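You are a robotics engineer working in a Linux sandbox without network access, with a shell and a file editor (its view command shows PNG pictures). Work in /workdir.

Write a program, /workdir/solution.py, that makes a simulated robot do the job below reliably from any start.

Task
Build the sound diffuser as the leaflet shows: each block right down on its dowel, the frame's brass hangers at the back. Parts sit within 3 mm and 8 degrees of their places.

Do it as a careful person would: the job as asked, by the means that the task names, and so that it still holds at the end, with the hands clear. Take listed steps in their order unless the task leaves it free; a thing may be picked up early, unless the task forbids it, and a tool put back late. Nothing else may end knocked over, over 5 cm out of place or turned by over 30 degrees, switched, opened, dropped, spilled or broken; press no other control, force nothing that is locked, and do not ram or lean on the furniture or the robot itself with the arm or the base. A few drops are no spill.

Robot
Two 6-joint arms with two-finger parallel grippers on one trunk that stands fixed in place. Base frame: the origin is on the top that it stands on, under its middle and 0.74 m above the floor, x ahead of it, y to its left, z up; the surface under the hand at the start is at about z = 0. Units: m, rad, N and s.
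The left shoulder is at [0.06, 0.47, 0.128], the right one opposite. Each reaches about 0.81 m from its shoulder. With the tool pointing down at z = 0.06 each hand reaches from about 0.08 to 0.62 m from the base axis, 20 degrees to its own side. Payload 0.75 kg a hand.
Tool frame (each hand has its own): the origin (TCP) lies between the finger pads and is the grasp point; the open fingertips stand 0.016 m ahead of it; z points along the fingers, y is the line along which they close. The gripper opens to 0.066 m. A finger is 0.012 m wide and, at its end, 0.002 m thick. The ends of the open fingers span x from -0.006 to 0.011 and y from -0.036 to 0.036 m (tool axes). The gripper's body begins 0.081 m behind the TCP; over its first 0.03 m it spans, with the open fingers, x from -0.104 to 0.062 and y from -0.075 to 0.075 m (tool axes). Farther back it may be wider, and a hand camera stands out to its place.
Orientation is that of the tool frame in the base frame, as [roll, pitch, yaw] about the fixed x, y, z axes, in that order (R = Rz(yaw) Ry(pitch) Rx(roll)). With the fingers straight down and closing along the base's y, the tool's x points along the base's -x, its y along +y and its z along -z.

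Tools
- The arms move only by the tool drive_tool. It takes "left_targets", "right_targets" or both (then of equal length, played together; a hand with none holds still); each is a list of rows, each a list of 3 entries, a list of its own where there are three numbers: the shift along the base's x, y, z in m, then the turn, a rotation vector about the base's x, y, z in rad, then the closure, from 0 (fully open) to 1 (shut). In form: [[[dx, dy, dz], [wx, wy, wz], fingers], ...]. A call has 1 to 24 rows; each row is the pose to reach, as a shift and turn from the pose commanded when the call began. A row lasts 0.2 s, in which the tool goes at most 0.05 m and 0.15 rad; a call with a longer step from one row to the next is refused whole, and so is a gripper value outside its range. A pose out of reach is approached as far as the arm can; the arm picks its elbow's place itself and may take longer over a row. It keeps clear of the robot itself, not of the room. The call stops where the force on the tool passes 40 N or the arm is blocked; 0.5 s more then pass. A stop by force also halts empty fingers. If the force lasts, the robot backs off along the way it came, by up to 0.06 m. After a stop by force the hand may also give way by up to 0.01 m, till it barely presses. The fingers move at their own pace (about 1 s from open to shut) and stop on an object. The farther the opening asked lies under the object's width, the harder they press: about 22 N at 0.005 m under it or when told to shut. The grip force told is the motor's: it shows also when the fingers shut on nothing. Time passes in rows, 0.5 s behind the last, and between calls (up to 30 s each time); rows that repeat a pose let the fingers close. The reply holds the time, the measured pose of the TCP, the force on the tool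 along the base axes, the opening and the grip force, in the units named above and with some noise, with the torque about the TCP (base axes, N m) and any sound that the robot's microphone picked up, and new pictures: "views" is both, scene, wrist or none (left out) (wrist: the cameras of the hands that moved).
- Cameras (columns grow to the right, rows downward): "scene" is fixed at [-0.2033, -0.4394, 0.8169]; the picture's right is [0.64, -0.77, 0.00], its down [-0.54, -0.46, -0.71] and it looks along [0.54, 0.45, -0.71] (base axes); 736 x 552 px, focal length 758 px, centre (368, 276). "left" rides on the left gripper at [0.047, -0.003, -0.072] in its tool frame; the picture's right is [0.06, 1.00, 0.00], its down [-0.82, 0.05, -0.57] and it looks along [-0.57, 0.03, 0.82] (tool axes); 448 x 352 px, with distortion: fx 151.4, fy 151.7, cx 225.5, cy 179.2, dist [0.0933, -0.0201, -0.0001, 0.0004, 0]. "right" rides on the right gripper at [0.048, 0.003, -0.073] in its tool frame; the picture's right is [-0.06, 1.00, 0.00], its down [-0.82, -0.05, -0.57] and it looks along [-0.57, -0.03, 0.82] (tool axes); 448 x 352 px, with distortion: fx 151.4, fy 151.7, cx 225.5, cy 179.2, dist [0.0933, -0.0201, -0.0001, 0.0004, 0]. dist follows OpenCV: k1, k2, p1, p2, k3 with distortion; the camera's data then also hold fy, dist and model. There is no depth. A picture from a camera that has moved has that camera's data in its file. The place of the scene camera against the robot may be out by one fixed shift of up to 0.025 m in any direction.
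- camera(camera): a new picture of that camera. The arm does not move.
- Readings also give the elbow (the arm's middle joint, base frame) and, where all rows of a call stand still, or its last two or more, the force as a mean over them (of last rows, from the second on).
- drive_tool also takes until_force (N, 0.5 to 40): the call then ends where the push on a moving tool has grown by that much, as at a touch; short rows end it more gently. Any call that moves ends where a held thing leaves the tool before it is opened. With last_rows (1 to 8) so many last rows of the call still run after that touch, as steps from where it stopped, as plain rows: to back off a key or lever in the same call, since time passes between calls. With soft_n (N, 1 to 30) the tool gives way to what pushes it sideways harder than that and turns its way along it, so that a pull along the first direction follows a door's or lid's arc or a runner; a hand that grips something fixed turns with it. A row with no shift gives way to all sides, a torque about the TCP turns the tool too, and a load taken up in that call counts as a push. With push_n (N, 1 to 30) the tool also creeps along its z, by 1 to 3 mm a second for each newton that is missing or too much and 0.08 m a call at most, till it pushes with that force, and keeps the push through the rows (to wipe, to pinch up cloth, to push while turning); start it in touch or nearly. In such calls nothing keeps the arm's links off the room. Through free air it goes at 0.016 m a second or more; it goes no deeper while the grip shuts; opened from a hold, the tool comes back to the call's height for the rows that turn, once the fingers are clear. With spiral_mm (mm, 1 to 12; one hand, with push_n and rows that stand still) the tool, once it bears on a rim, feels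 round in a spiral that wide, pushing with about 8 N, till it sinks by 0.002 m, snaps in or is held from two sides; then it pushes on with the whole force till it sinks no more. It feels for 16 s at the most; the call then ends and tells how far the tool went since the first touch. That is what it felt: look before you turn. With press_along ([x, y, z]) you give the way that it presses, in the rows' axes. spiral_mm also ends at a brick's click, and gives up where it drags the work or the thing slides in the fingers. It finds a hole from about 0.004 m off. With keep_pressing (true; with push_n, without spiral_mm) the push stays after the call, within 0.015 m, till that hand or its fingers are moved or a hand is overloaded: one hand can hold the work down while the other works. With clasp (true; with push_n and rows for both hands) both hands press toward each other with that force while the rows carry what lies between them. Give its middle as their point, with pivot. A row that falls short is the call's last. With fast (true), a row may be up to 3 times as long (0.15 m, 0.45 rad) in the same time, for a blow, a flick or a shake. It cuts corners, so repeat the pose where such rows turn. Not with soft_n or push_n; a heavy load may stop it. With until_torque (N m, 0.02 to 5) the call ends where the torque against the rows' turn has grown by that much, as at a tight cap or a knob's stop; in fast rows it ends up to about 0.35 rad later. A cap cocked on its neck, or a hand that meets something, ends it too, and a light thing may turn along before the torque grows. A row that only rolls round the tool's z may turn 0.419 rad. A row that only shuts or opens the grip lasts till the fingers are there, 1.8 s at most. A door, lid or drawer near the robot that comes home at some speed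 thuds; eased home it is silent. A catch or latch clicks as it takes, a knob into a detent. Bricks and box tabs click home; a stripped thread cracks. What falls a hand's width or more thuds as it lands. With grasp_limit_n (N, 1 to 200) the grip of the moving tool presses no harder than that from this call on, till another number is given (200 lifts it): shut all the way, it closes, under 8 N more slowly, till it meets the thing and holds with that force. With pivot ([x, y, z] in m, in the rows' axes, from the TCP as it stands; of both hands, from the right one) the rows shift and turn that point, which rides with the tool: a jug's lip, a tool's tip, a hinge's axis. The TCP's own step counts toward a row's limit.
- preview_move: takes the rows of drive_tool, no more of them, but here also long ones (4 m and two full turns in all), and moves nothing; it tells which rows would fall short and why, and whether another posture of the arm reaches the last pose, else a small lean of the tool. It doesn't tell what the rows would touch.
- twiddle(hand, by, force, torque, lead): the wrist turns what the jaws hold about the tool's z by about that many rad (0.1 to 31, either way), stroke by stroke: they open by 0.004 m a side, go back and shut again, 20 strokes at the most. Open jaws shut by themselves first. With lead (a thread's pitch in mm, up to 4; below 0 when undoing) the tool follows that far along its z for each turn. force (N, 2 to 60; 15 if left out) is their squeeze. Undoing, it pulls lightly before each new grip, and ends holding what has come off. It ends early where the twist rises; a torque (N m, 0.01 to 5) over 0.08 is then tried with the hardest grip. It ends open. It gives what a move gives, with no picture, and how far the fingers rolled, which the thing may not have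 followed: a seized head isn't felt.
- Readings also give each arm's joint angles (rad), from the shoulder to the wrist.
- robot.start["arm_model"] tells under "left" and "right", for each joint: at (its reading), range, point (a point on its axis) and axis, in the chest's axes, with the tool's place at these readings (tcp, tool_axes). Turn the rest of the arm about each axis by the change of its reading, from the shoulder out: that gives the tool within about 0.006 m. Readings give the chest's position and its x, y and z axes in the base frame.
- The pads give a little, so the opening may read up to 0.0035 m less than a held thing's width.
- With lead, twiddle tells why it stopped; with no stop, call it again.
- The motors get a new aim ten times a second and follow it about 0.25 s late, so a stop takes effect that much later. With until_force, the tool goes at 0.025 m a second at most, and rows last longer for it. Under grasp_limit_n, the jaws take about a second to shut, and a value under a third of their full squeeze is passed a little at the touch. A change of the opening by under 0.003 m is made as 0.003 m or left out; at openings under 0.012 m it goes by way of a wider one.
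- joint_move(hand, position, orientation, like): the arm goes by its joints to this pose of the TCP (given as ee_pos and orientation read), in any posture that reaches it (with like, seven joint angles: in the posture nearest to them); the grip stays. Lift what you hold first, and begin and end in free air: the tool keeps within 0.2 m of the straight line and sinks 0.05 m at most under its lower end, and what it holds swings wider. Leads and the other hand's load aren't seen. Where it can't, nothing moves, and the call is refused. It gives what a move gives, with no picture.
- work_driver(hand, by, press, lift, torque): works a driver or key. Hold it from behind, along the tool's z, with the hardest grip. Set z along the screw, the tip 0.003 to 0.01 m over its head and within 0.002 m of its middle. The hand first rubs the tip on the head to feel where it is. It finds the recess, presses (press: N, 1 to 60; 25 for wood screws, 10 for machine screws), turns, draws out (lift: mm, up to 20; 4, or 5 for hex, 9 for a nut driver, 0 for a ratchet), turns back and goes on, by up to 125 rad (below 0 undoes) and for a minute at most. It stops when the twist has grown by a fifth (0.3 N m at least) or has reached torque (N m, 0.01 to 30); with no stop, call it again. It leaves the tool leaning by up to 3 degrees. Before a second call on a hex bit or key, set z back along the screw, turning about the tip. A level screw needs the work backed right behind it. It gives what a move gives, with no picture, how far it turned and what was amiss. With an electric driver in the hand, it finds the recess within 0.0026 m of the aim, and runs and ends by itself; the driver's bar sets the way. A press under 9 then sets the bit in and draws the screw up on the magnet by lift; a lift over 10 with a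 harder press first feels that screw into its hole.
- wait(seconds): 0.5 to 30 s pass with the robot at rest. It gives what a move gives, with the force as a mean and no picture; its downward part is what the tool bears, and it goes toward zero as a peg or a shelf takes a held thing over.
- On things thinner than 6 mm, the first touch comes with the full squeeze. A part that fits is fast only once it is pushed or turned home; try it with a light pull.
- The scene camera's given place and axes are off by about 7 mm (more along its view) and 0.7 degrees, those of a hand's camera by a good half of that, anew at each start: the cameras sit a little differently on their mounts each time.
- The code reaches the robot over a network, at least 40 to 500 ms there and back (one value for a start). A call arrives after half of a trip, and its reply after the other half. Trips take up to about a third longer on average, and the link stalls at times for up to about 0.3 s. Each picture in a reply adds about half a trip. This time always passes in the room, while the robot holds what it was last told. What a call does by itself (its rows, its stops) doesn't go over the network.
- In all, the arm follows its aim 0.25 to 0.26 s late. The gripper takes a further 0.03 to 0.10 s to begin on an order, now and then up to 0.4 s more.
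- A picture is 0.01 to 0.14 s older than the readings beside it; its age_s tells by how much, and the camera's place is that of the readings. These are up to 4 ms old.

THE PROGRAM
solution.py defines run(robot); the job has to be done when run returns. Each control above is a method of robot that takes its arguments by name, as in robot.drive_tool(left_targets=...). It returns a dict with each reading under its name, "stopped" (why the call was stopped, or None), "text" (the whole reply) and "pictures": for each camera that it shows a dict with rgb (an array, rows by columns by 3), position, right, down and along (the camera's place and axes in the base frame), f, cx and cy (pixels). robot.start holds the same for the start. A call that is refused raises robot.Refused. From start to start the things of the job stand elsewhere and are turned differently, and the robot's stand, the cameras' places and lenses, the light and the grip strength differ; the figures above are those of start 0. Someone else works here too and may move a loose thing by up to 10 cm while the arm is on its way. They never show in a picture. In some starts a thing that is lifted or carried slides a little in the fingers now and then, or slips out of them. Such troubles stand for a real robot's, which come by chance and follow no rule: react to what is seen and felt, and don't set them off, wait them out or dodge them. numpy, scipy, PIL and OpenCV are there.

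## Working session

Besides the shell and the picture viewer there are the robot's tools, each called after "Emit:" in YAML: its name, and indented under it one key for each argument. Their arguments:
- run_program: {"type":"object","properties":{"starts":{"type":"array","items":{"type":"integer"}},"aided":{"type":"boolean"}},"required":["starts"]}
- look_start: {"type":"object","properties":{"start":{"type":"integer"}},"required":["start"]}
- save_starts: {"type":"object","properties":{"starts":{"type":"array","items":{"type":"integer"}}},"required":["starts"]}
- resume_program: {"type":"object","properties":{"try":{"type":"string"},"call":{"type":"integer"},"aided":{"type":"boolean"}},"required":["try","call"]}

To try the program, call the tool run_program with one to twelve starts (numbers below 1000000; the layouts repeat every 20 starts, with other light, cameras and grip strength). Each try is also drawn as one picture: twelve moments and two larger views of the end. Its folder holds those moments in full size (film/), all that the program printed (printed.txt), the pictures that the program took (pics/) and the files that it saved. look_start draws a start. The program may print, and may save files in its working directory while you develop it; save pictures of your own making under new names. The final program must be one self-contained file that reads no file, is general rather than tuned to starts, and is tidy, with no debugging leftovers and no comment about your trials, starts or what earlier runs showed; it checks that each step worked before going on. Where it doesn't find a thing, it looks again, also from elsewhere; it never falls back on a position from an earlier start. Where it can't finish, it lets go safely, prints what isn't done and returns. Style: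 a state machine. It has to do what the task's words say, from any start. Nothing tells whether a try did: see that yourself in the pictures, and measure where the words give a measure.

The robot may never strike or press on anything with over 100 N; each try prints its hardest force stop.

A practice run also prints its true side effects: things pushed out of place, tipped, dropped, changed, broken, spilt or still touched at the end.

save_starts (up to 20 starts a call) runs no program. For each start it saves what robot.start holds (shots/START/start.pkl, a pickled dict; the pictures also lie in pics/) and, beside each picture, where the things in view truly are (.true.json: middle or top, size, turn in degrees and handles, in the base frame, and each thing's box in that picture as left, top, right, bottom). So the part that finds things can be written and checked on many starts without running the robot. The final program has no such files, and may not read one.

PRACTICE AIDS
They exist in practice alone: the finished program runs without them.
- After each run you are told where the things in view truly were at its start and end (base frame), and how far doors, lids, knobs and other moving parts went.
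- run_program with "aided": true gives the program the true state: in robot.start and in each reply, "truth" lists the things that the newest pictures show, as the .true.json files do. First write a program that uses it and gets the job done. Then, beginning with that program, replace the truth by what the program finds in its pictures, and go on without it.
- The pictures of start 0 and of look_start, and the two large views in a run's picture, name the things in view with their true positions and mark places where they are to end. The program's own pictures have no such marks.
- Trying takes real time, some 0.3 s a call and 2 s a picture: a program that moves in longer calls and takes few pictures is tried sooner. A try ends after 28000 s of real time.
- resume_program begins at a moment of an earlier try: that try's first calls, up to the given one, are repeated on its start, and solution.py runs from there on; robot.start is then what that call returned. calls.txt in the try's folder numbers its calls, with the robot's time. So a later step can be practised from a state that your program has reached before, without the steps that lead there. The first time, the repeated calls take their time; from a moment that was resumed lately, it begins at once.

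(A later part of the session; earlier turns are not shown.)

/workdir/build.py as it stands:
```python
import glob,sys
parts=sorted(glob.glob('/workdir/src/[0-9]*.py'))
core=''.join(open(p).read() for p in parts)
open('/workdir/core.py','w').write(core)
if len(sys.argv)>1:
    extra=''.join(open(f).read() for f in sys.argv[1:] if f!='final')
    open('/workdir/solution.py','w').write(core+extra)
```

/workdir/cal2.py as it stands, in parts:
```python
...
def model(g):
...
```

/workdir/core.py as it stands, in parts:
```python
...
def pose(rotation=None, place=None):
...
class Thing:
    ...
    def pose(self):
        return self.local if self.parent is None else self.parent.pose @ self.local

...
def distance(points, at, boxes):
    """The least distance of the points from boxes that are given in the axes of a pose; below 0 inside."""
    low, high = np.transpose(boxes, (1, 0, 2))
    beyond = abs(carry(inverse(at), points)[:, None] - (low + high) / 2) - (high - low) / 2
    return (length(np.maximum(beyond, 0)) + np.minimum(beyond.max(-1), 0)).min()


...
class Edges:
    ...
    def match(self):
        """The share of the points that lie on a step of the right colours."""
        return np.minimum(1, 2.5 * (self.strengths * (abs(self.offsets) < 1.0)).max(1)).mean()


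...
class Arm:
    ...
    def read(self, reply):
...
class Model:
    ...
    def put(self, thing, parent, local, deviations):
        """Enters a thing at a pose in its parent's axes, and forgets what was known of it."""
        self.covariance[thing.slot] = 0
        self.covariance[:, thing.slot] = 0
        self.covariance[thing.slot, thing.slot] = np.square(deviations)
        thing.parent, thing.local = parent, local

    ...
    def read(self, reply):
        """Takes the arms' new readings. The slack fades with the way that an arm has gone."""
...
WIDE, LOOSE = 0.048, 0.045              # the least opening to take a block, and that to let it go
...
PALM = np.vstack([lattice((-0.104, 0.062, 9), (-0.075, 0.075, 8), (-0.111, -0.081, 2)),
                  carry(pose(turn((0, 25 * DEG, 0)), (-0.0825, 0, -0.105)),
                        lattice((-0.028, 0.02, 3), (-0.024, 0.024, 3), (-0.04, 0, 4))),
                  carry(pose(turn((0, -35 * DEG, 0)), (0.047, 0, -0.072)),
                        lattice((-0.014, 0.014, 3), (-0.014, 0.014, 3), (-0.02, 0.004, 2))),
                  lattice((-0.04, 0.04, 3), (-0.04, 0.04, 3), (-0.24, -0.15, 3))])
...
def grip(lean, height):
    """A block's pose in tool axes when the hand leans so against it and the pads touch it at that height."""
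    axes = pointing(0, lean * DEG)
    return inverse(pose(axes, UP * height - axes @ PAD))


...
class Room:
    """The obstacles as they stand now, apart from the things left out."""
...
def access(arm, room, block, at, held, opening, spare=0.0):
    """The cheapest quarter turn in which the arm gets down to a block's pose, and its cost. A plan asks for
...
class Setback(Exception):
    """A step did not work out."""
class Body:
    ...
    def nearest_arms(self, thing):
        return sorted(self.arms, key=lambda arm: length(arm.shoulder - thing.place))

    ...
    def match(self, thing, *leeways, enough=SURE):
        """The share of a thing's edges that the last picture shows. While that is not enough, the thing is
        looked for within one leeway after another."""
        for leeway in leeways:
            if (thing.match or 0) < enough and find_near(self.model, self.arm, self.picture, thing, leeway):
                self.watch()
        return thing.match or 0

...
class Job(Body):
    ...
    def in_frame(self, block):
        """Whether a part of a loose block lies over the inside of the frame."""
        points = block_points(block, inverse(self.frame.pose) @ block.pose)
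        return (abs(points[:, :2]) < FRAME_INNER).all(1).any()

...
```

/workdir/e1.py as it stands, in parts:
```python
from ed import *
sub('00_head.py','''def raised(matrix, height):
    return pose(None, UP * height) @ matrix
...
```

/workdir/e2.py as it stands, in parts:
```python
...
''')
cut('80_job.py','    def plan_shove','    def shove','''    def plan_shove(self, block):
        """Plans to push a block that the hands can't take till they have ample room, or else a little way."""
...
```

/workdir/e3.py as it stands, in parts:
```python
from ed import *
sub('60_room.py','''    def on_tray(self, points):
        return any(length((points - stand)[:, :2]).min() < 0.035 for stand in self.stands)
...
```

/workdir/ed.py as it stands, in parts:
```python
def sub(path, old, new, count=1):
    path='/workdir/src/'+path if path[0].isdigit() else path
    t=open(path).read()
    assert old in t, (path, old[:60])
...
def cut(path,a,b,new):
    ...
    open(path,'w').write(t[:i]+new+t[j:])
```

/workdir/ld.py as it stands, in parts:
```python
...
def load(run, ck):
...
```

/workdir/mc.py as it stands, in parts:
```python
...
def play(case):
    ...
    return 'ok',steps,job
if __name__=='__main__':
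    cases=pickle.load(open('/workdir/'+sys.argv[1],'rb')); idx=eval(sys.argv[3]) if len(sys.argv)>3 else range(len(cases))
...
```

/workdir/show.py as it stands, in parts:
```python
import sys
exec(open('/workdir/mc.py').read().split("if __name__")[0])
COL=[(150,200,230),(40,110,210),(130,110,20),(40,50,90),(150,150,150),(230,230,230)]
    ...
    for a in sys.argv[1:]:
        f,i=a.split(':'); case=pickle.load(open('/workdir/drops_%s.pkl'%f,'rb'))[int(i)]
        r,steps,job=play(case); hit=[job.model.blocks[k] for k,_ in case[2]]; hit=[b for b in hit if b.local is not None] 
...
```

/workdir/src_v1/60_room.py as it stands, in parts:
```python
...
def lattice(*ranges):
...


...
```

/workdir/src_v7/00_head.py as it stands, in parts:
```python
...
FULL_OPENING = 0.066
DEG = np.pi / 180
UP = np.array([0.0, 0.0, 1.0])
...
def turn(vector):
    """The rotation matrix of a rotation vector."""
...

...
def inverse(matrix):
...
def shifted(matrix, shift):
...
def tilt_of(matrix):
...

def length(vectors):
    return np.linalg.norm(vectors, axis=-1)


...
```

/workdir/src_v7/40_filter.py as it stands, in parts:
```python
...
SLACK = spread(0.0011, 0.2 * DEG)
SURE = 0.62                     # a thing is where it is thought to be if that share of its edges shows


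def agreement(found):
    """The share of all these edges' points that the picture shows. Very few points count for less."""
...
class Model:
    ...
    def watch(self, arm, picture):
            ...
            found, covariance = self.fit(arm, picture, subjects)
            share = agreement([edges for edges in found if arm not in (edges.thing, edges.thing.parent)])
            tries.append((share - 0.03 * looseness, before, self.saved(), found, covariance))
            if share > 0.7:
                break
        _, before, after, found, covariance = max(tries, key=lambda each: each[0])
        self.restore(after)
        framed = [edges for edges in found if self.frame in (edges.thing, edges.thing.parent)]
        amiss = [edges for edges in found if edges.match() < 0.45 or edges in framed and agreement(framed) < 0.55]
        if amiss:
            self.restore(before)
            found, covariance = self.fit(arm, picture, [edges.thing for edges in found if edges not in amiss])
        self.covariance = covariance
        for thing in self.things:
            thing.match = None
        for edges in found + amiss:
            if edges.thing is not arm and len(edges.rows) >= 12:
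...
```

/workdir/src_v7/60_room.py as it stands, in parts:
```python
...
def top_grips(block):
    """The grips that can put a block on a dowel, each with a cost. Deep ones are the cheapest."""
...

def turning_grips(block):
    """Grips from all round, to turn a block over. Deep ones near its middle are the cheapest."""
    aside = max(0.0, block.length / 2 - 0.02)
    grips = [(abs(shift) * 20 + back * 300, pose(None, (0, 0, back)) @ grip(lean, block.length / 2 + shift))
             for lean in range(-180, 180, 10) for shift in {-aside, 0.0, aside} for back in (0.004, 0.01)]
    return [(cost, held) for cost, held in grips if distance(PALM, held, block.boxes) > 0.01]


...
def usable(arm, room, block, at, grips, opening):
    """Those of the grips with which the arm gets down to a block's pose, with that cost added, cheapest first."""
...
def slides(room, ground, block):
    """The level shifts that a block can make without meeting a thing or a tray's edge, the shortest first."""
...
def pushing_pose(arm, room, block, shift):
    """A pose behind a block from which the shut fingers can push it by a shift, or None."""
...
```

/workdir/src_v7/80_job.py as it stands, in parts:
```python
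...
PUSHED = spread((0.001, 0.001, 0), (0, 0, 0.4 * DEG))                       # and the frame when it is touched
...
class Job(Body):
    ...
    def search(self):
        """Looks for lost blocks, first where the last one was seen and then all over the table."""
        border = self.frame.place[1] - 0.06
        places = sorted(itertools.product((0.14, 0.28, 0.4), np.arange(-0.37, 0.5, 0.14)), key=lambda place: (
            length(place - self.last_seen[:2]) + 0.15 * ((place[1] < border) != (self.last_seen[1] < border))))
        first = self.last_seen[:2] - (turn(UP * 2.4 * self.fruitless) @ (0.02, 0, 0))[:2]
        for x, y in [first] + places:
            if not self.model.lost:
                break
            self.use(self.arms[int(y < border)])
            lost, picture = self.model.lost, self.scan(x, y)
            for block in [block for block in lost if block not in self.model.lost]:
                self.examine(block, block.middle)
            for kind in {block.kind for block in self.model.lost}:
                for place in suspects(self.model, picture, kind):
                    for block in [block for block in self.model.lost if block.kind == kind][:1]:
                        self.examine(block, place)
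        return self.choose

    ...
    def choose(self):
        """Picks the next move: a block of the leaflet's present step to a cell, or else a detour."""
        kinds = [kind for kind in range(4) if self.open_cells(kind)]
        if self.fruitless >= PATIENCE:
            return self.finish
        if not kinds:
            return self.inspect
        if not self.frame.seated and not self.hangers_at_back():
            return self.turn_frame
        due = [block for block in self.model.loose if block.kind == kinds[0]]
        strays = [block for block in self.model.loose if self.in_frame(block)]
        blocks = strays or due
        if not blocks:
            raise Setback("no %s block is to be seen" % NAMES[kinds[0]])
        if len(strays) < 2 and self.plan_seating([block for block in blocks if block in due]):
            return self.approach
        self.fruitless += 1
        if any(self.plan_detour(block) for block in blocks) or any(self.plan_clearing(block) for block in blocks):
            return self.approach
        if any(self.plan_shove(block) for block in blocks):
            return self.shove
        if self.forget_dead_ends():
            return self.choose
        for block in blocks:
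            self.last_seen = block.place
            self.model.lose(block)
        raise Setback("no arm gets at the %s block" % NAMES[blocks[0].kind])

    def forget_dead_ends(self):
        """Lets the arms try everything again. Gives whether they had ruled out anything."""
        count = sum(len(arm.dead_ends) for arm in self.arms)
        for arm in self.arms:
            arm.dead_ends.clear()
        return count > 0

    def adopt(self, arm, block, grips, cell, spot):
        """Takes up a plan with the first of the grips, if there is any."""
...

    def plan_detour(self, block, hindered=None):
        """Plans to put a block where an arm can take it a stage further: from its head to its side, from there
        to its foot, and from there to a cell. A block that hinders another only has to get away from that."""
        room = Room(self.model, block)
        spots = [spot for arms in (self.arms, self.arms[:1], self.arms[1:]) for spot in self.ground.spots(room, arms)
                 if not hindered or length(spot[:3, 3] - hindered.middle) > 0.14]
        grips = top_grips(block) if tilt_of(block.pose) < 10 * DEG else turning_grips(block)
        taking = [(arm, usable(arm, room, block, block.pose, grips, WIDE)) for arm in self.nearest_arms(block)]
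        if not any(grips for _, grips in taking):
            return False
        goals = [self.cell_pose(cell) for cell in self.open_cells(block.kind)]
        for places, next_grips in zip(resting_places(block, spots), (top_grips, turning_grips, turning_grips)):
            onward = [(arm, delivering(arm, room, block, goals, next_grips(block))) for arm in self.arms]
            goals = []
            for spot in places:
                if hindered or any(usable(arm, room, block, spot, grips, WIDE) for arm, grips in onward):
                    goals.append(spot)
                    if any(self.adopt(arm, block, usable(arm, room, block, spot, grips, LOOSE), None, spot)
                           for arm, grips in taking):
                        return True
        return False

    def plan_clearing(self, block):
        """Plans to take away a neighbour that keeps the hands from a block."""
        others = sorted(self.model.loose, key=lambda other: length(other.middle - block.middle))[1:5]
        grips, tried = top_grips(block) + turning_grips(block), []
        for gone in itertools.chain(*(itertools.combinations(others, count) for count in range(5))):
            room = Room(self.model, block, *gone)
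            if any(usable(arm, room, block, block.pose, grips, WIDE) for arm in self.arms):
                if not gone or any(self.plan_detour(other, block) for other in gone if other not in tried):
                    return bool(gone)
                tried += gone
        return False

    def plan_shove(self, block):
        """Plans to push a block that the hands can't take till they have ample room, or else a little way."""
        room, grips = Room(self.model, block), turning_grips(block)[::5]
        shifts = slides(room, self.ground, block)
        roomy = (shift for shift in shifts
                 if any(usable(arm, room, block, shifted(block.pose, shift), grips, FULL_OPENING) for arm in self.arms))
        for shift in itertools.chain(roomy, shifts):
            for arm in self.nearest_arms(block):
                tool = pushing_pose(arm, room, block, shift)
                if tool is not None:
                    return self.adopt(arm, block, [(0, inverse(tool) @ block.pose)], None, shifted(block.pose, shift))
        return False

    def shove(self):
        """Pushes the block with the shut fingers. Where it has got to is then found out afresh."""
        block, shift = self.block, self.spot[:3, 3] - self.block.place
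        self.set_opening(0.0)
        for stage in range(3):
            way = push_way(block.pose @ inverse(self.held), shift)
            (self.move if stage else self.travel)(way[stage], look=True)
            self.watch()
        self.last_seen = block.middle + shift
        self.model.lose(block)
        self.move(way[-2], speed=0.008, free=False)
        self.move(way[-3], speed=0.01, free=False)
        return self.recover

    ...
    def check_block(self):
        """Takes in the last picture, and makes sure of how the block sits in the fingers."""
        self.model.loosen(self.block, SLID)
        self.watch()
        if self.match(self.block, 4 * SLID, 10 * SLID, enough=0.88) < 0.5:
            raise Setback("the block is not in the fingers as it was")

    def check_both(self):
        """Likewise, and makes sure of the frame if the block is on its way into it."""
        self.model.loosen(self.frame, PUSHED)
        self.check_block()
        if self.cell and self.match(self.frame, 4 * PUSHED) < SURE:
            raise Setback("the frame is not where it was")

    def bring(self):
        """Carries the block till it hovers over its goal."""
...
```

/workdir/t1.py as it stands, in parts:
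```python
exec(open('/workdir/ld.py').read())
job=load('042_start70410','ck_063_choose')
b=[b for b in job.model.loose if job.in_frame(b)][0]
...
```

View /workdir/v/m.png

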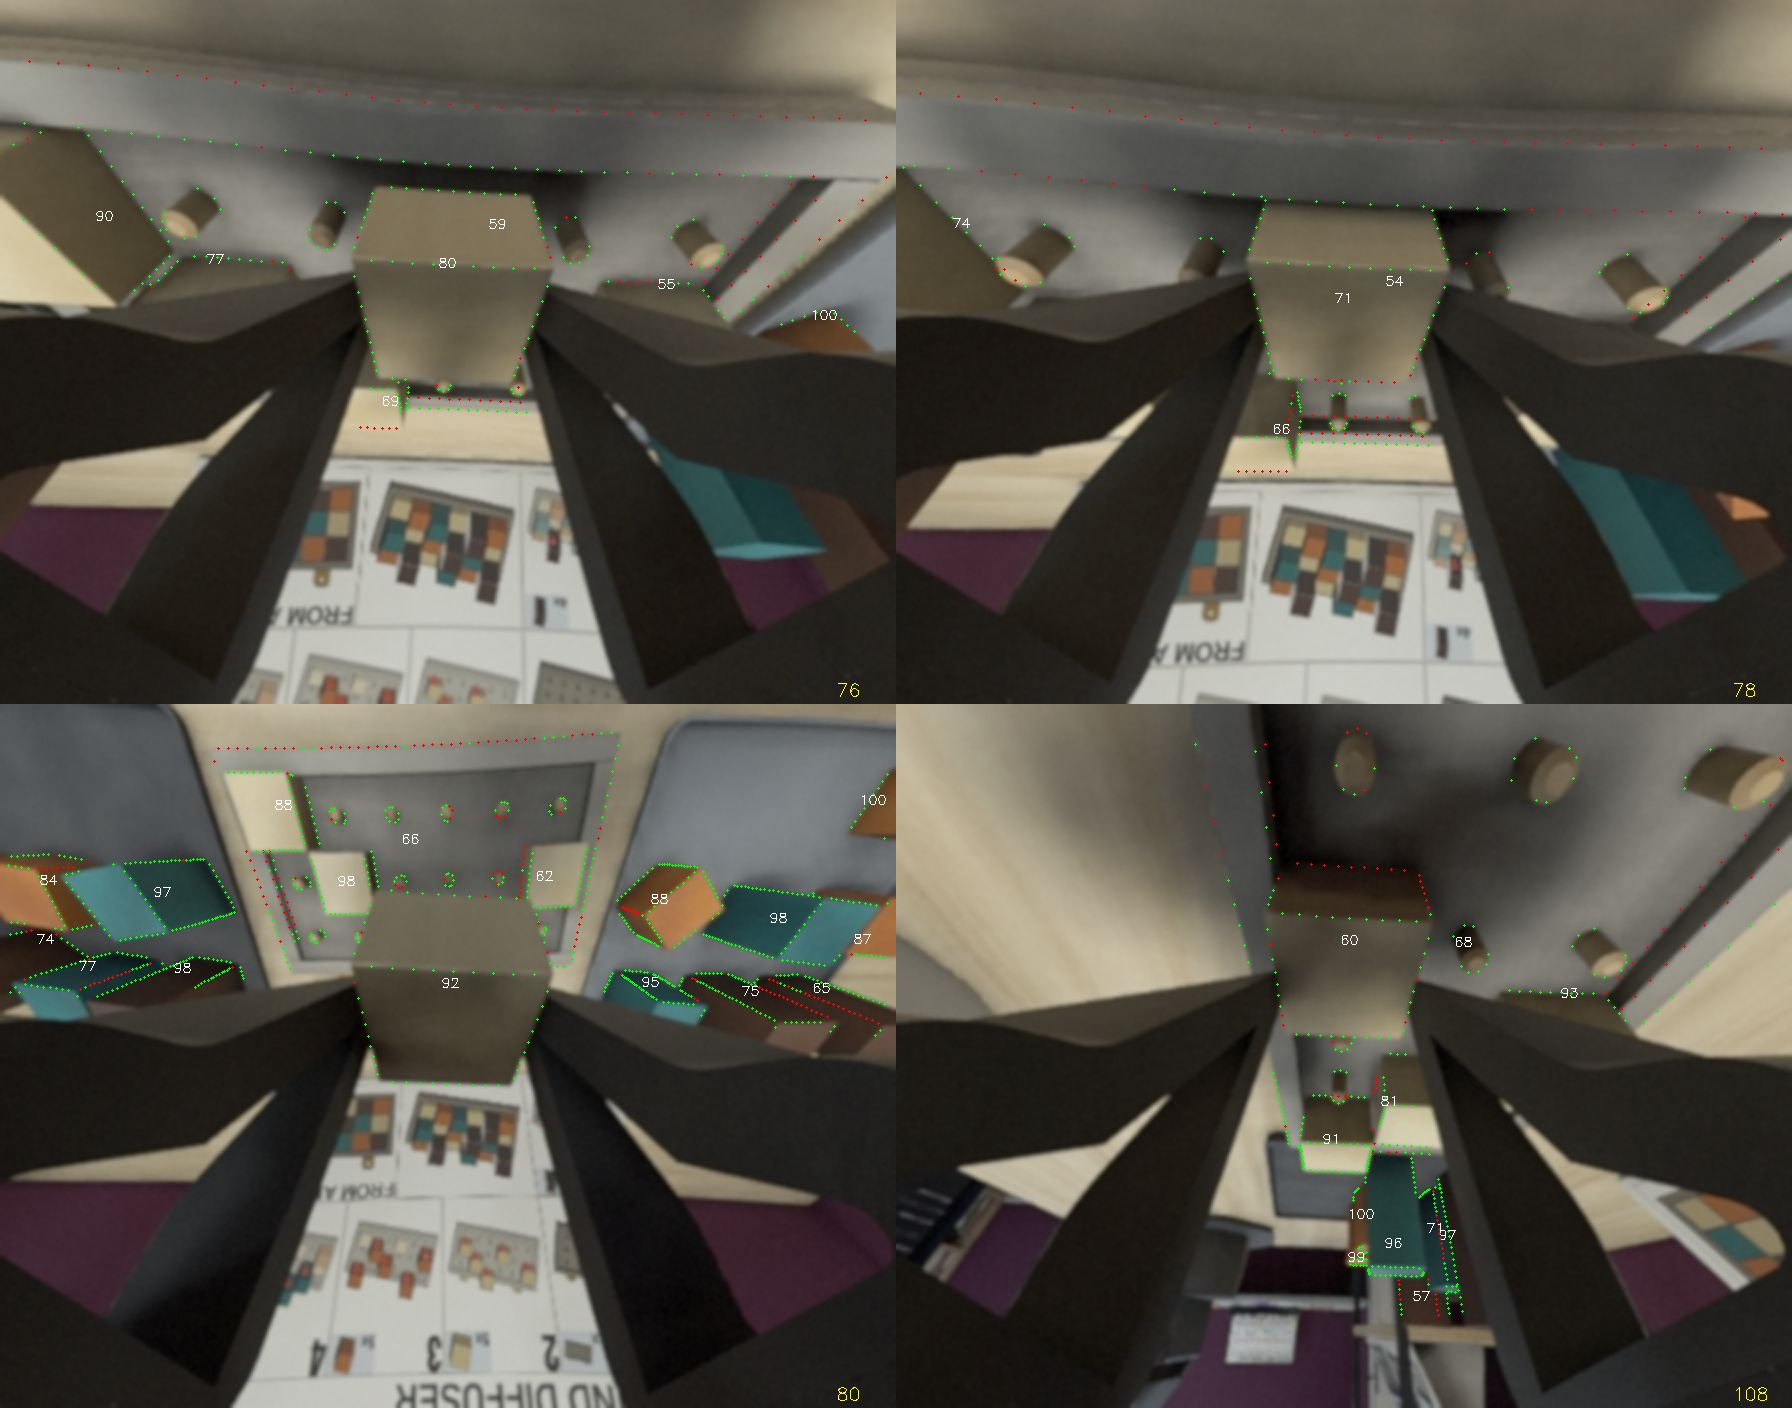

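```bash
cd /workdir && sed -i "2s/.*/exec(open('\/workdir\/mc.py').read().rsplit('if __name__',1)[0])/" show.py && sed -i '/dev\/null/d' show.py && OMP_NUM_THREADS=1 python3 show.py 1:14 1:41 1:65 1:74 2:92;  grep -v " ok " mc?.txt
```

```text
mc1.txt:14 FAIL - X in1 tilt  79 at [307.  77. 111.] n1 seated 17 1.7s
mc1.txt:41 finish ..pppppppppppppppppppp L in0 tilt   0 at [ 332. -117.   43.] n2 seated 11 48.0s
mc1.txt:65 FAIL - M in1 tilt  68 at [309. 138.  56.] n1 seated 9 6.4s
mc1.txt:74 FAIL ..DD.... L in0 tilt  90 at [ 305. -162.   22.] n2 seated 11 31.2s
mc2.txt:92 FAIL - S in1 tilt 130 at [287. 122.  44.] n1 seated 4 4.3s
```

View /workdir/v/m.png

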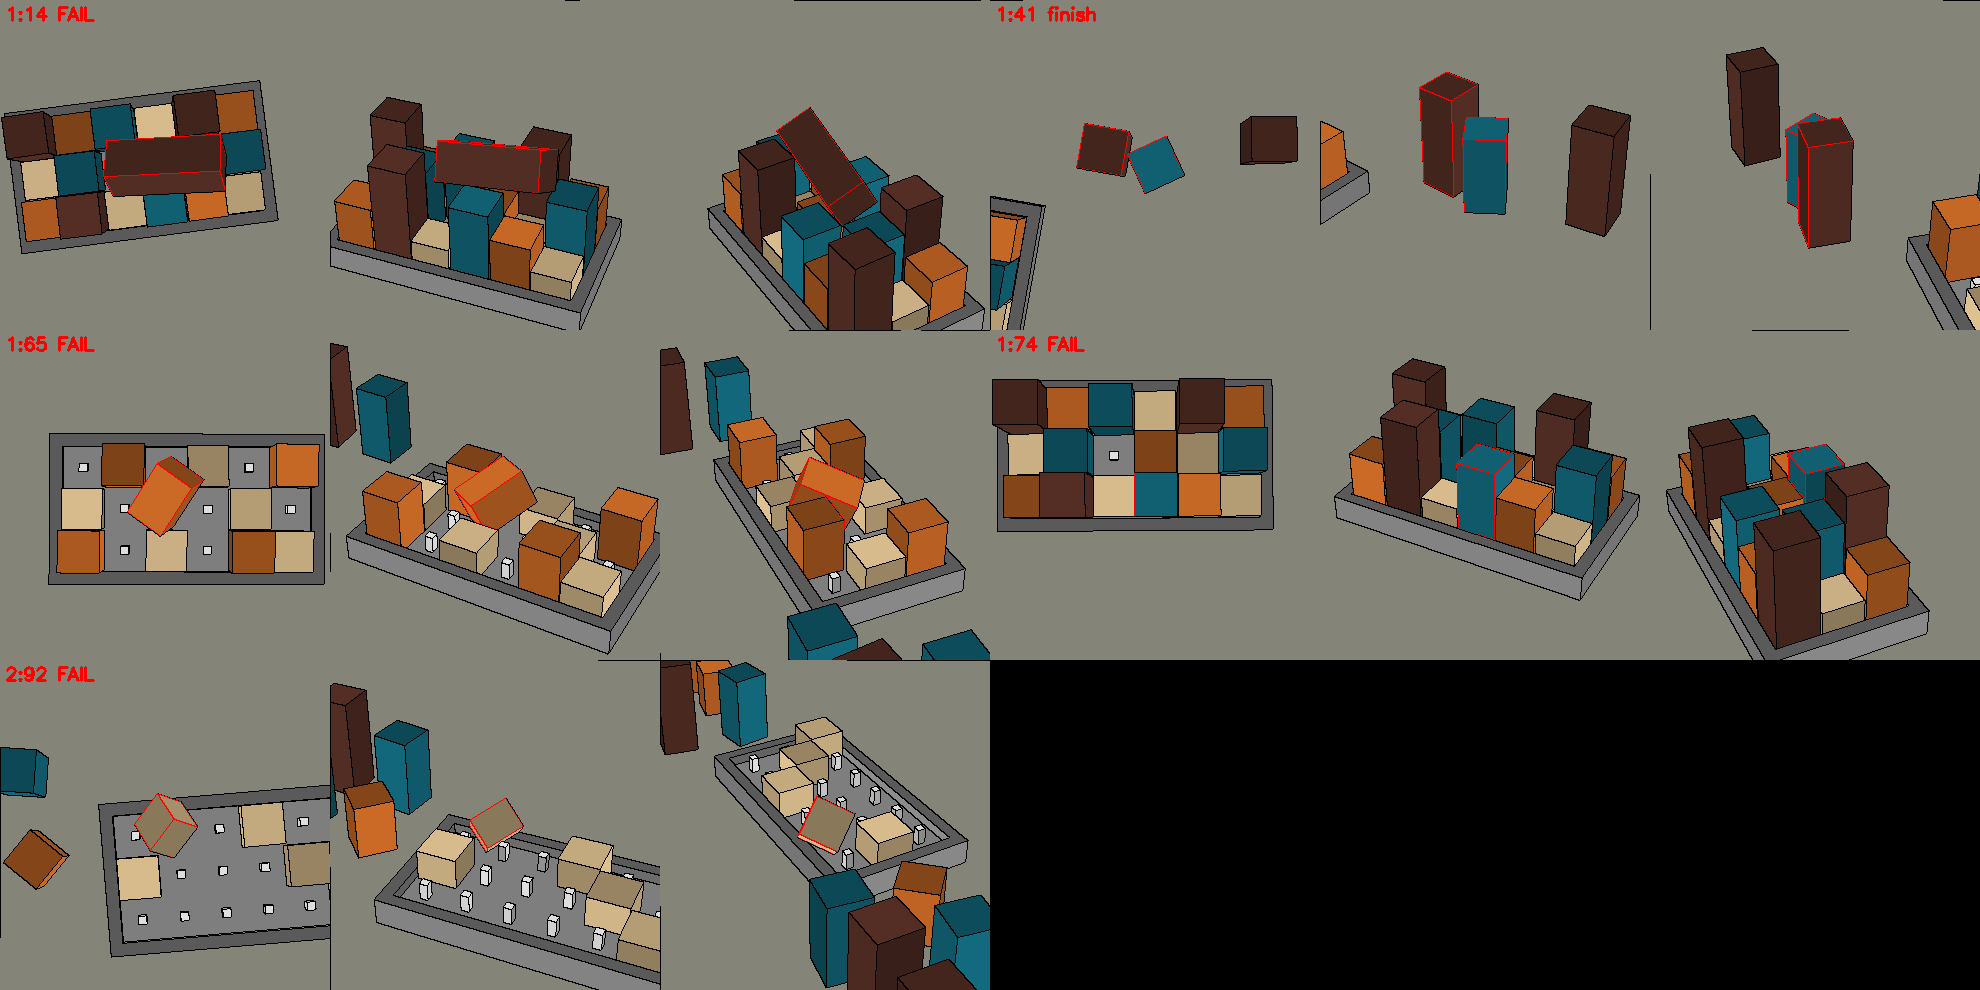

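```bash
cd /workdir && cat > t2.py <<'E'
import sys
exec(open('/workdir/mc.py').read().rsplit('if __name__',1)[0])
def rich(block):
    aside=max(0,block.length/2-.02)
    return [((lean,shift,side,back),pose(None,(side,0,back))@grip(lean,block.length/2+shift)) for lean in range(-180,180,10) for shift in {-aside,0,aside} for side in (-.008,0,.008) for back in (.004,.01,.015)]
def diag(job,b):
    room=Room(job.model,b); print('SMLX'[b.kind],(b.middle*1e3).round(),'axes z',b.pose[2,:3])
    for arm in job.arms:
        r=[(k,access(arm,room,b,b.pose,h,WIDE,.005)[1]) for k,h in rich(b) if distance(PALM,h,b.boxes)>.01]
        ok=[(k,round(c,1)) for k,c in r if c<np.inf]
        print(' ',arm.name,len(ok),'plain',sum(k[2]==0 and k[3]<.012 for k,c in ok),'back15',sum(k[2]==0 and k[3]>.012 for k,c in ok),'side',sum(k[2]!=0 and k[3]<.012 for k,c in ok),ok[:4])
if __name__=='__main__':
  for a in sys.argv[1:]:
    if a=='real':
        job=load('042_start70410','ck_063_choose'); diag(job,[b for b in job.model.loose if job.in_frame(b)][0]); continue
    f,i=a.split(':'); case=pickle.load(open('/workdir/drops_%s.pkl'%f,'rb'))[int(i)]
    r,steps,job=play(case); print(a,r,steps)
    for k,at in case[2]:
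        b=job.model.blocks[k]
        if b.local is None: job.model.put(b,None,at,np.zeros(6))
        if b.parent is None: diag(job,b)
E
OMP_NUM_THREADS=1 python3 t2.py real 1:14 1:41 1:65 1:74 2:92;  grep -v " ok " mc?.txt; wc -l mc?.txt
```

```text
S [252. 194.  41.] axes z [-0.95  0.22  0.21]
  left 7 plain 0 back15 2 side 0 [((-90, 0, -0.008, 0.015), np.float64(1.6)), ((-80, 0, -0.008, 0.015), np.float64(1.4)), ((-70, 0, -0.008, 0.015), np.float64(1.1)), ((-60, 0, -0.008, 0.015), np.float64(0.9))]
  right 0 plain 0 back15 0 side 0 []
1:14 FAIL 
X [307.  77. 111.] axes z [-0.86 -0.48  0.19]
  left 20 plain 0 back15 4 side 9 [((-110, 0, 0, 0.015), np.float64(2.0)), ((-110, 0, 0.008, 0.01), np.float64(2.3)), ((-110, 0, 0.008, 0.015), np.float64(2.0)), ((-100, 0, 0, 0.015), np.float64(2.2))]
  right 0 plain 0 back15 0 side 0 []
1:41 finish ..pppppppppppppppppppp
L [ 332. -117.   43.] axes z [-0.  0.  1.]
  left 0 plain 0 back15 0 side 0 []
  right 96 plain 2 back15 14 side 43 [((-60, 0.02, -0.008, 0.015), np.float64(4.5)), ((-60, 0.02, 0, 0.01), np.float64(5.3)), ((-60, 0.02, 0, 0.015), np.float64(4.6)), ((-60, 0.02, 0.008, 0.015), np.float64(4.4))]
X [345. -72.  55.] axes z [-0.  0.  1.]
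  left 131 plain 28 back15 15 side 57 [((-60, 0.0325, -0.008, 0.004), np.float64(3.1)), ((-60, 0.0325, -0.008, 0.01), np.float64(3.1)), ((-60, 0.0325, -0.008, 0.015), np.float64(3.1)), ((-60, 0.0325, 0, 0.004), np.float64(3.1))]
  right 143 plain 30 back15 18 side 59 [((-40, 0.0325, -0.008, 0.01), np.float64(1.9)), ((-40, 0.0325, -0.008, 0.015), np.float64(1.1)), ((-40, 0.0325, 0, 0.015), np.float64(2.1)), ((-40, 0.0325, 0.008, 0.015), np.float64(2.1))]
1:65 FAIL 
M [309. 138.  56.] axes z [-0.92 -0.14  0.38]
  left 0 plain 0 back15 0 side 0 []
  right 0 plain 0 back15 0 side 0 []
1:74 FAIL ..DD....
X [-258. -556.   55.] axes z [-0.02 -0.48 -0.88]
  left 0 plain 0 back15 0 side 0 []
  right 0 plain 0 back15 0 side 0 []
2:92 FAIL 
S [287. 122.  44.] axes z [-0.66  0.37 -0.65]
  left 16 plain 0 back15 5 side 0 [((-150, 0, 0.008, 0.015), np.float64(2.0)), ((-140, 0, -0.008, 0.015), np.float64(2.5)), ((-140, 0, 0, 0.015), np.float64(2.7)), ((-140, 0, 0.008, 0.015), np.float64(2.3))]
  right 0 plain 0 back15 0 side 0 []
mc1.txt:14 FAIL - X in1 tilt  79 at [307.  77. 111.] n1 seated 17 1.7s
mc1.txt:41 finish ..pppppppppppppppppppp L in0 tilt   0 at [ 332. -117.   43.] n2 seated 11 48.0s
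mc1.txt:65 FAIL - M in1 tilt  68 at [309. 138.  56.] n1 seated 9 6.4s
mc1.txt:74 FAIL ..DD.... L in0 tilt  90 at [ 305. -162.   22.] n2 seated 11 31.2s
mc2.txt:92 FAIL - S in1 tilt 130 at [287. 122.  44.] n1 seated 4 4.3s
  172 mc1.txt
  148 mc2.txt
  320 total
```

```bash
cd /workdir && pkill -f mc.py; cp mc1.txt mc1_old.txt; cp mc2.txt mc2_old.txt; cp -r src src_v7b && python3 - <<'E'
from ed import *
sub('60_room.py','''def turning_grips(block):
    """Grips from all round, to turn a block over. Deep ones near its middle are the cheapest."""
    aside = max(0.0, block.length / 2 - 0.02)
    grips = [(abs(shift) * 20 + back * 300, pose(None, (0, 0, back)) @ grip(lean, block.length / 2 + shift))
             for lean in range(-180, 180, 10) for shift in {-aside, 0.0, aside} for back in (0.004, 0.01)]
    return [(cost, held) for cost, held in grips if distance(PALM, held, block.boxes) > 0.01]
''','''def turning_grips(block, offsets=((0, 0, 0.004), (0, 0, 0.01))):
    """Grips from all round, to turn a block over. Its axis lies at one of the offsets from the pads.
    Deep grips near its middle are the cheapest."""
    end = max(0.0, block.length / 2 - 0.02)
    grips = [(abs(shift) * 20 + length(offset) * 300, pose(None, offset) @ grip(lean, block.length / 2 + shift))
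             for lean in range(-180, 180, 10) for shift in {-end, 0.0, end} for offset in offsets]
    return [(cost, held) for cost, held in grips if distance(PALM, held, block.boxes) > 0.01]


def fitting_grips(block):
    """The grips that suit a block as it stands or lies."""
    return top_grips(block) if tilt_of(block.pose) < 10 * DEG else turning_grips(block)


def edge_grips(block):
    """Shallow grips near a block's edges, for where the fingers have no room to go deeper."""
    return turning_grips(block, lattice((-0.008, 0.008, 3), (0, 0, 1), (0.01, 0.015, 2)))
''')
sub('80_job.py','''        if any(self.plan_detour(block) for block in blocks) or any(self.plan_clearing(block) for block in blocks):
            return self.approach
        if any(self.plan_shove(block) for block in blocks):
            return self.shove
        if self.forget_dead_ends():
            return self.choose
''','''        if (any(self.plan_detour(block, fitting_grips(block)) for block in blocks)
                or any(self.plan_clearing(block) for block in blocks)
                or any(self.plan_detour(block, edge_grips(block)) for block in blocks)):
            return self.approach
        if any(self.plan_shove(block, self.helpful_slides(block)) for block in blocks):
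            return self.shove
        self.forget_dead_ends()
        nudges = [sunflower(self.fruitless + count) * 0.02 for count in range(8)]
        if any(self.plan_shove(block, nudges) for block in blocks):
            return self.shove
''')
sub('80_job.py','''        """Lets the arms try everything again. Gives whether they had ruled out anything."""
        count = sum(len(arm.dead_ends) for arm in self.arms)
        for arm in self.arms:
            arm.dead_ends.clear()
        return count > 0
''','''        """Lets the arms try everything again."""
        for arm in self.arms:
            arm.dead_ends.clear()
''')
sub('80_job.py','def plan_detour(self, block, hindered=None):','def plan_detour(self, block, grips, hindered=None):')
sub('80_job.py','''        grips = top_grips(block) if tilt_of(block.pose) < 10 * DEG else turning_grips(block)
        taking''','''        taking''')
sub('80_job.py','''        grips, tried = top_grips(block) + turning_grips(block), []
''','''        grips, tried = fitting_grips(block), []
''')
sub('80_job.py','''                if not gone or any(self.plan_detour(other, block) for other in gone if other not in tried):
                    return bool(gone)
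''','''                fresh = [other for other in gone if other not in tried]
                if not gone or any(self.plan_detour(other, fitting_grips(other), block) for other in fresh):
                    return bool(gone)
''')
cut('80_job.py','    def plan_shove(self, block):','    def shove(self):','''    def helpful_slides(self, block):
        """The shifts that a block is free to make. Those after which the hands have ample room come first."""
        room, grips = Room(self.model, block), turning_grips(block)[::5]
        shifts = slides(room, self.ground, block)
        for shift in shifts:
            if any(usable(arm, room, block, shifted(block.pose, shift), grips, FULL_OPENING) for arm in self.arms):
                yield shift
        yield from shifts

    def plan_shove(self, block, shifts):
        """Plans to push a block that the hands can't take, by the first of the shifts that they can give it."""
        room = Room(self.model, block)
        for shift in shifts:
            for arm in self.nearest_arms(block):
                tool = pushing_pose(arm, room, block, shift)
                if tool is not None:
                    return self.adopt(arm, block, [(0, inverse(tool) @ block.pose)], None, shifted(block.pose, shift))
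        return False

''')
sub('80_job.py','''(turn(UP * 2.4 * self.fruitless) @ (0.02, 0, 0))[:2]''','''sunflower(self.fruitless)[:2] * 0.02''')
sub('00_head.py','''def length(vectors):''','''def sunflower(count):
    """Level directions, of which each lies far from those just before it."""
    return turn(UP * 2.4 * count)[:, 0]


def length(vectors):''')
sub('40_filter.py','''SURE = 0.62                     # a thing is where it is thought to be if that share of its edges shows
''','''SURE = 0.62                     # a thing is where it is thought to be if that share of its edges shows
FAIR = 0.5                      # the share that will do for one that is kept in view, as in the hand's shadow
''')
sub('40_filter.py','agreement(framed) < 0.55','agreement(framed) < FAIR')
sub('80_job.py','enough=0.88) < 0.5:','enough=0.88) < FAIR:')
sub('80_job.py','''        if self.cell and self.match(self.frame, 4 * PUSHED) < SURE:
            raise Setback("the frame is not where it was")

    def bring''','''        if self.cell and self.match(self.frame, 4 * PUSHED) < FAIR:
            raise Setback("the frame is not where it was")

    def bring''')
E
cat ed.py; python3 build.py; grep -n "def plan_shove" -B14 -A16 src/80_job.py
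export OMP_NUM_THREADS=1 OPENBLAS_NUM_THREADS=1
python3 mc.py drops_1.pkl a1.txt "[14,41,65,92,105]" & python3 mc.py drops_2.pkl a2.txt "[92,32,94,101,111]"; wait; cat a1.txt a2.txt
```

```text
def sub(path, old, new, count=1):
    path='/workdir/src/'+path if path[0].isdigit() else path
    t=open(path).read()
    assert old in t, (path, old[:60])
    open(path,'w').write(t.replace(old,new,count))
def cut(path,a,b,new):
    path='/workdir/src/'+path if path[0].isdigit() else path
    t=open(path).read(); i=t.index(a); j=t.index(b,i) if b else len(t)
    open(path,'w').write(t[:i]+new+t[j:])
300-                if not gone or any(self.plan_detour(other, fitting_grips(other), block) for other in fresh):
301-                    return bool(gone)
302-                tried += gone
303-        return False
304-
305-    def helpful_slides(self, block):
306-        """The shifts that a block is free to make. Those after which the hands have ample room come first."""
307-        room, grips = Room(self.model, block), turning_grips(block)[::5]
308-        shifts = slides(room, self.ground, block)
309-        for shift in shifts:
310-            if any(usable(arm, room, block, shifted(block.pose, shift), grips, FULL_OPENING) for arm in self.arms):
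311-                yield shift
312-        yield from shifts
313-
314:    def plan_shove(self, block, shifts):
315-        """Plans to push a block that the hands can't take, by the first of the shifts that they can give it."""
316-        room = Room(self.model, block)
317-        for shift in shifts:
318-            for arm in self.nearest_arms(block):
319-                tool = pushing_pose(arm, room, block, shift)
320-                if tool is not None:
321-                    return self.adopt(arm, block, [(0, inverse(tool) @ block.pose)], None, shifted(block.pose, shift))
322-        return False
323-
324-    def shove(self):
325-        """Pushes the block with the shut fingers. Where it has got to is then found out afresh."""
326-        block, shift = self.block, self.spot[:3, 3] - self.block.place
327-        self.set_opening(0.0)
328-        for stage in range(3):
329-            way = push_way(block.pose @ inverse(self.held), shift)
330-            (self.move if stage else self.travel)(way[stage], look=True)
14 ok DD X in1 tilt  79 at [307.  77. 111.] n1 seated 17 26.0s
41 ok ..DS L in0 tilt   0 at [ 332. -117.   43.] n2 seated 11 7.1s
65 ok PPpPPpPPD M in1 tilt  68 at [309. 138.  56.] n1 seated 9 82.0s
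92 ok .D L in0 tilt  90 at [309. 282.  25.] n1 seated 12 14.0s
105 ok PDD S in1 tilt  90 at [335. 110.  41.] n1 seated 4 22.2s
92 ok DD S in1 tilt 130 at [287. 122.  44.] n1 seated 4 25.2s
32 ok DD L in1 tilt  90 at [344.  93.  64.] n1 seated 13 36.4s
94 ok ..pDD L in0 tilt  92 at [310. -96.  29.] n1 seated 11 53.0s
101 ok ...pppcDD L in0 tilt  95 at [371. -55.  27.] n1 seated 10 71.8s
111 ok .c.c.pD X in0 tilt  91 at [270. 257.  26.] n1 seated 14 33.7s
```

```bash
cd /workdir && cat cfg0.py; echo "RESUME='/workdir/runs/042_start70410/ck_063_choose.pkl'; LIMIT=3" > cfg1.py && python3 build.py dev.py cfg1.py && export OMP_NUM_THREADS=1 OPENBLAS_NUM_THREADS=1 && (nohup nice -n 19 python3 mc.py drops_1.pkl mc1.txt "range(172,400)" > mc1.err 2>&1 &)
```

```text
(no output)
```

Emit:
resume_program:
  try: "042_start70410"
  call: 63
  aided: true

```text
start 70410: the program ran to its end; ended at 282 s after 41 calls; force stops 0; side effects: none; picture: runs/043_start70410/film.png
truly, at the start (base frame, m): diffuser frame middle [0.288, 0.112, 0.016], turned 97.0 degrees; extra long block middle [0.391, 0.461, 0.057], turned -86.0 degrees; extra long block middle [0.392, -0.095, 0.057], turned -94.0 degrees; extra long block middle [0.394, 0.392, 0.057], turned -84.0 degrees; long block middle [0.396, -0.165, 0.044], turned -94.0 degrees; long block middle [0.397, 0.321, 0.044], turned -91.0 degrees; extra long block middle [0.397, -0.233, 0.057], turned -90.0 degrees; medium block middle [0.321, 0.456, 0.032], turned -90.0 degrees; long block middle [0.323, -0.096, 0.044], turned -91.0 degrees; long block middle [0.323, 0.385, 0.044], turned -92.0 degrees; medium block middle [0.323, -0.168, 0.032], turned -94.0 degrees; medium block middle [0.329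, 0.316, 0.032], turned -83.0 degrees; medium block middle [0.326, -0.237, 0.032], turned -86.0 degrees; medium block middle [0.248, 0.45, 0.032], turned -91.0 degrees; short block middle [0.254, -0.098, 0.019], turned -90.0 degrees; short block middle [0.252, 0.382, 0.019], turned -83.0 degrees
truly, at the end (base frame, m): diffuser frame middle [0.313, 0.117, 0.016], turned -90.0 degrees; extra long block middle [0.391, 0.461, 0.057], turned -86.0 degrees; extra long block middle [0.392, -0.095, 0.057], turned -94.0 degrees; extra long block middle [0.394, 0.392, 0.057], turned -84.0 degrees; long block middle [0.396, -0.165, 0.044], turned -94.0 degrees; long block middle [0.397, 0.321, 0.044], turned -91.0 degrees; extra long block middle [0.397, -0.233, 0.057], turned -90.0 degrees; medium block middle [0.321, 0.456, 0.032], turned -90.0 degrees; long block middle [0.323, -0.096, 0.044], turned -91.0 degrees; long block middle [0.323, 0.385, 0.044], turned -92.0 degrees; medium block middle [0.323, -0.168, 0.032], turned -94.0 degrees; medium block middle [0.329, 0.316, 0.032], turned -83.0 degrees; medium block middle [0.326, -0.237, 0.032], turned -86.0 degrees; medium block middle [0.248, 0.45, 0.032], turned -91.0 degrees; short block middle [0.261, 0.02, 0.03], turned 0.0 degrees; short block middle [0.301, 0.215, 0.03], turned -180.0 degrees
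Not done: 2 of the short blocks.
Not done: 5 of the medium blocks.
Not done: 4 of the long blocks.
Not done: 4 of the extra long blocks.
The diffuser has not passed the last look.
seated 3 calls 41
```

```bash
cd /workdir && python3 brief.py 043_start70410; grep -v WATCH runs/043_start70410/log.txt | cut -c1-150 | head -60; ls runs/043_start70410 | grep o_ | tr '\n' ' '
```

```text
runs/043_start70410
  c63 t170 L S [262 183 38] -> [115 40 19] l50 d61 n 9 F 9.3 m 87
  seats 2 worst [0.1, 0.9, 0.5, 0.8, 0.2, 0.1] Fmax 11.9 min* [29, 86, 87] == finish call 103 t 277 real 245 cpu 25
== choose call 63 t 170 real 132 cpu 0
   plan left short [262. 183.  38.] -> [115.  40.  19.] lean 50 tip 6.1
== approach call 63 t 170 real 149 cpu 18
   64 t190 l at [260 210 116] err [2.0 -0.9 -0.3|0.1 0.3 -0.0] F [-2.2  3.1 -0.9] op 48.3
      hole short [None, np.False_] False
== grasp call 64 t 190 real 158 cpu 18
   65 t192 l at [255 208  94] err [0.7 0.3 0.1|-0.1 0.1 0.1] F [0.7 0.6 1.8] op 48.3
   66 t194 l at [250 204  62] err [0.6 1.1 -0.4|-0.1 -0.1 -0.1] F [-0.9  1.1  1.3] op 48.3
   68 t198 l at [249 203 113] err [0.7 0.0 0.6|0.2 -0.2 0.1] F [ 1.  -0.3 -3.5] op 37.1
   truth [0.301, 0.215, 0.03] yaw -180.0 tilt 0 est-true [-45.5 -22.8  61.6] frame [0.313, 0.117, 0.016] -90.0
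== bring call 68 t 198 real 164 cpu 18
   69 t204 l at [142  40  61] err [-2.1 0.2 -1.0|0.1 -0.2 0.1] F [-2.   3.  -0.1] op 37.1
== set_down call 69 t 204 real 170 cpu 19
   70 t206 l at [142  40  46] err [-2.5 0.1 0.4|-0.2 0.1 -0.3] F [ 0.5 -0.6  0.6] op 37.1
      misfit [-2.4 0.2 8.5|-0.1 -0.1 -0.3] aim [[0. 0.]]
   71 t207 l at [145  40  44] err [0.5 0.1 -0.6|0.1 0.2 -0.1] F [-1.6  3.8  0.5] op 37.1
      misfit [0.5 0.1 7.4|0.1 0.2 -0.1] aim [[0. 0.]]
   72 t209 l at [145  40  39] err [0.4 -0.6 4.5|-0.3 0.3 0.1] F [0.8 3.1 9.3] op 37.1 C
== release call 72 t 209 real 174 cpu 19
   74 t212 l at [146  40  81] err [1.0 0.3 -2.3|0.0 0.2 0.4] F [ 0.3 -1.6 -3.5] op 45.1
      misfit [0.2 -0.4 0.6|-0.1 -0.2 0.2] aim []
   truth [0.254, -0.098, 0.019] yaw -90.0 tilt 0 est-true [-120.9  137.3    0.6] frame [0.313, 0.117, 0.016] -90.0
== choose call 74 t 212 real 177 cpu 19
   76 t220 l at [269 420 251] err [-1.3 0.8 0.5|0.1 0.0 0.0] F [ 2.6 -0.4  2. ] op 45.1
   plan right short [250. -98.   4.] -> (2, 5) lean 15 tip 16.0
== approach call 76 t 220 real 182 cpu 20
   77 t224 r at [254 -98  90] err [3.1 -0.6 -2.6|-0.3 0.0 -0.1] F [-1.6 -5.  -0.1] op 57.0
      hole short [None, np.False_] False
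== grasp call 77 t 224 real 185 cpu 20
   78 t226 r at [252 -97  72] err [0.9 0.8 2.0|0.0 -0.3 0.2] F [0.4 1.8 2.7] op 57.0
   79 t227 r at [251 -97  38] err [0.3 0.4 0.2|0.3 -0.1 -0.2] F [0.8 1.4 2.1] op 57.0
   81 t230 r at [250 -99  68] err [-0.7 -1.3 -0.3|-0.1 0.1 0.4] F [ 0.1 -0.7 -3.2] op 37.2
   truth [0.253, -0.1, 0.049] yaw -90.0 tilt 0 est-true [-0.7 -0.   0.3] frame [0.313, 0.117, 0.016] -90.0
== bring call 81 t 230 real 191 cpu 21
   82 t234 r at [259  20  90] err [0.4 -1.7 2.5|-0.2 -0.0 -0.2] F [-2.3 -5.1  0.3] op 37.1
== insert call 82 t 234 real 196 cpu 21
   83 t237 r at [257  20  86] err [-0.1 1.7 2.9|-0.1 0.2 -0.0] F [ 2.6  7.1 -0.3] op 37.1
      misfit [-0.3 1.8 23.7|-0.3 0.2 0.0] aim [[0. 0.]]
   84 t239 r at [256  19  83] err [-0.6 0.4 -0.2|0.1 -0.1 -0.0] F [ 2.8  6.8 -0.6] op 37.1
      misfit [-0.5 0.5 20.9|0.1 -0.1 -0.0] aim [[0. 0.]]
   85 t241 r at [256  18  73] err [-0.4 -0.1 1.5|0.4 -0.0 -0.1] F [1.5 2.4 2.1] op 37.1 C
      misfit [-0.3 0.2 11.0|0.4 -0.1 -0.1] aim []
== press call 85 t 241 real 202 cpu 21
   86 t243 r at [257  19  63] err [0.2 1.1 4.6|0.5 -0.1 -0.4] F [-1.6 -4.1 11.9] op 37.1 C
      misfit [0.1 0.6 0.5|0.8 0.0 -0.2] aim []
   truth [0.261, 0.02, 0.03] yaw 0.0 tilt 0 est-true [-0.8  0.1  0.3] frame [0.313, 0.117, 0.016] -90.0
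   HOME r 0 (2, 5) tool-axes [-0.7 -0.1 -0.3] [0.1 0.6 0.5|0.8 0.0 -0.2]
== release call 86 t 243 real 205 cpu 22
   88 t246 r at [257  20 107] err [-0.8 0.5 1.6|0.3 0.1 0.1] F [ 0.5  0.3 -3.6] op 45.1
      misfit [0.0 0.4 0.5|0.8 -0.1 0.0] aim []
   truth [0.261, 0.02, 0.03] yaw 0.0 tilt 0 est-true [-1.   0.   0.3] frame [0.313, 0.117, 0.016] -90.0
   SEATED (2, 5) [0.0 0.4 0.5|0.8 -0.1 0.0]
== choose call 88 t 246 real 208 cpu 22
   plan right short [ 250. -238.    4.] -> (1, 4) lean 22 tip 19.5
== approach call 88 t 246 real 209 cpu 22
   89 t251 r at [ 248 -238   91] err [-2.6 -0.5 0.9|-0.4 0.3 0.1] F [-0.3  0.8  2.8] op 57.1
      hole short [None, np.False_] False
== grasp call 89 t 251 real 212 cpu 23
   90 t253 r at [ 249 -238   66] err [-1.7 -0.5 -0.7|-0.1 0.3 0.0] F [-0.2  1.7  1.3] op 57.1
   91 t254 r at [ 250 -240   34] err [-0.7 -1.8 -0.6|-0.3 0.1 -0.3] F [-0.4  1.3  2. ] op 57.1
o_064.jpg o_065.jpg o_066.jpg o_068.jpg o_069.jpg o_070.jpg o_074.jpg o_077.jpg o_078.jpg o_079.jpg o_081.jpg o_082.jpg o_083.jpg o_086.jpg o_088.jpg o_089.jpg o_090.jpg o_091.jpg o_094.jpg o_095.jpg o_096.jpg o_098.jpg o_101.jpg o_103.jpg 
```

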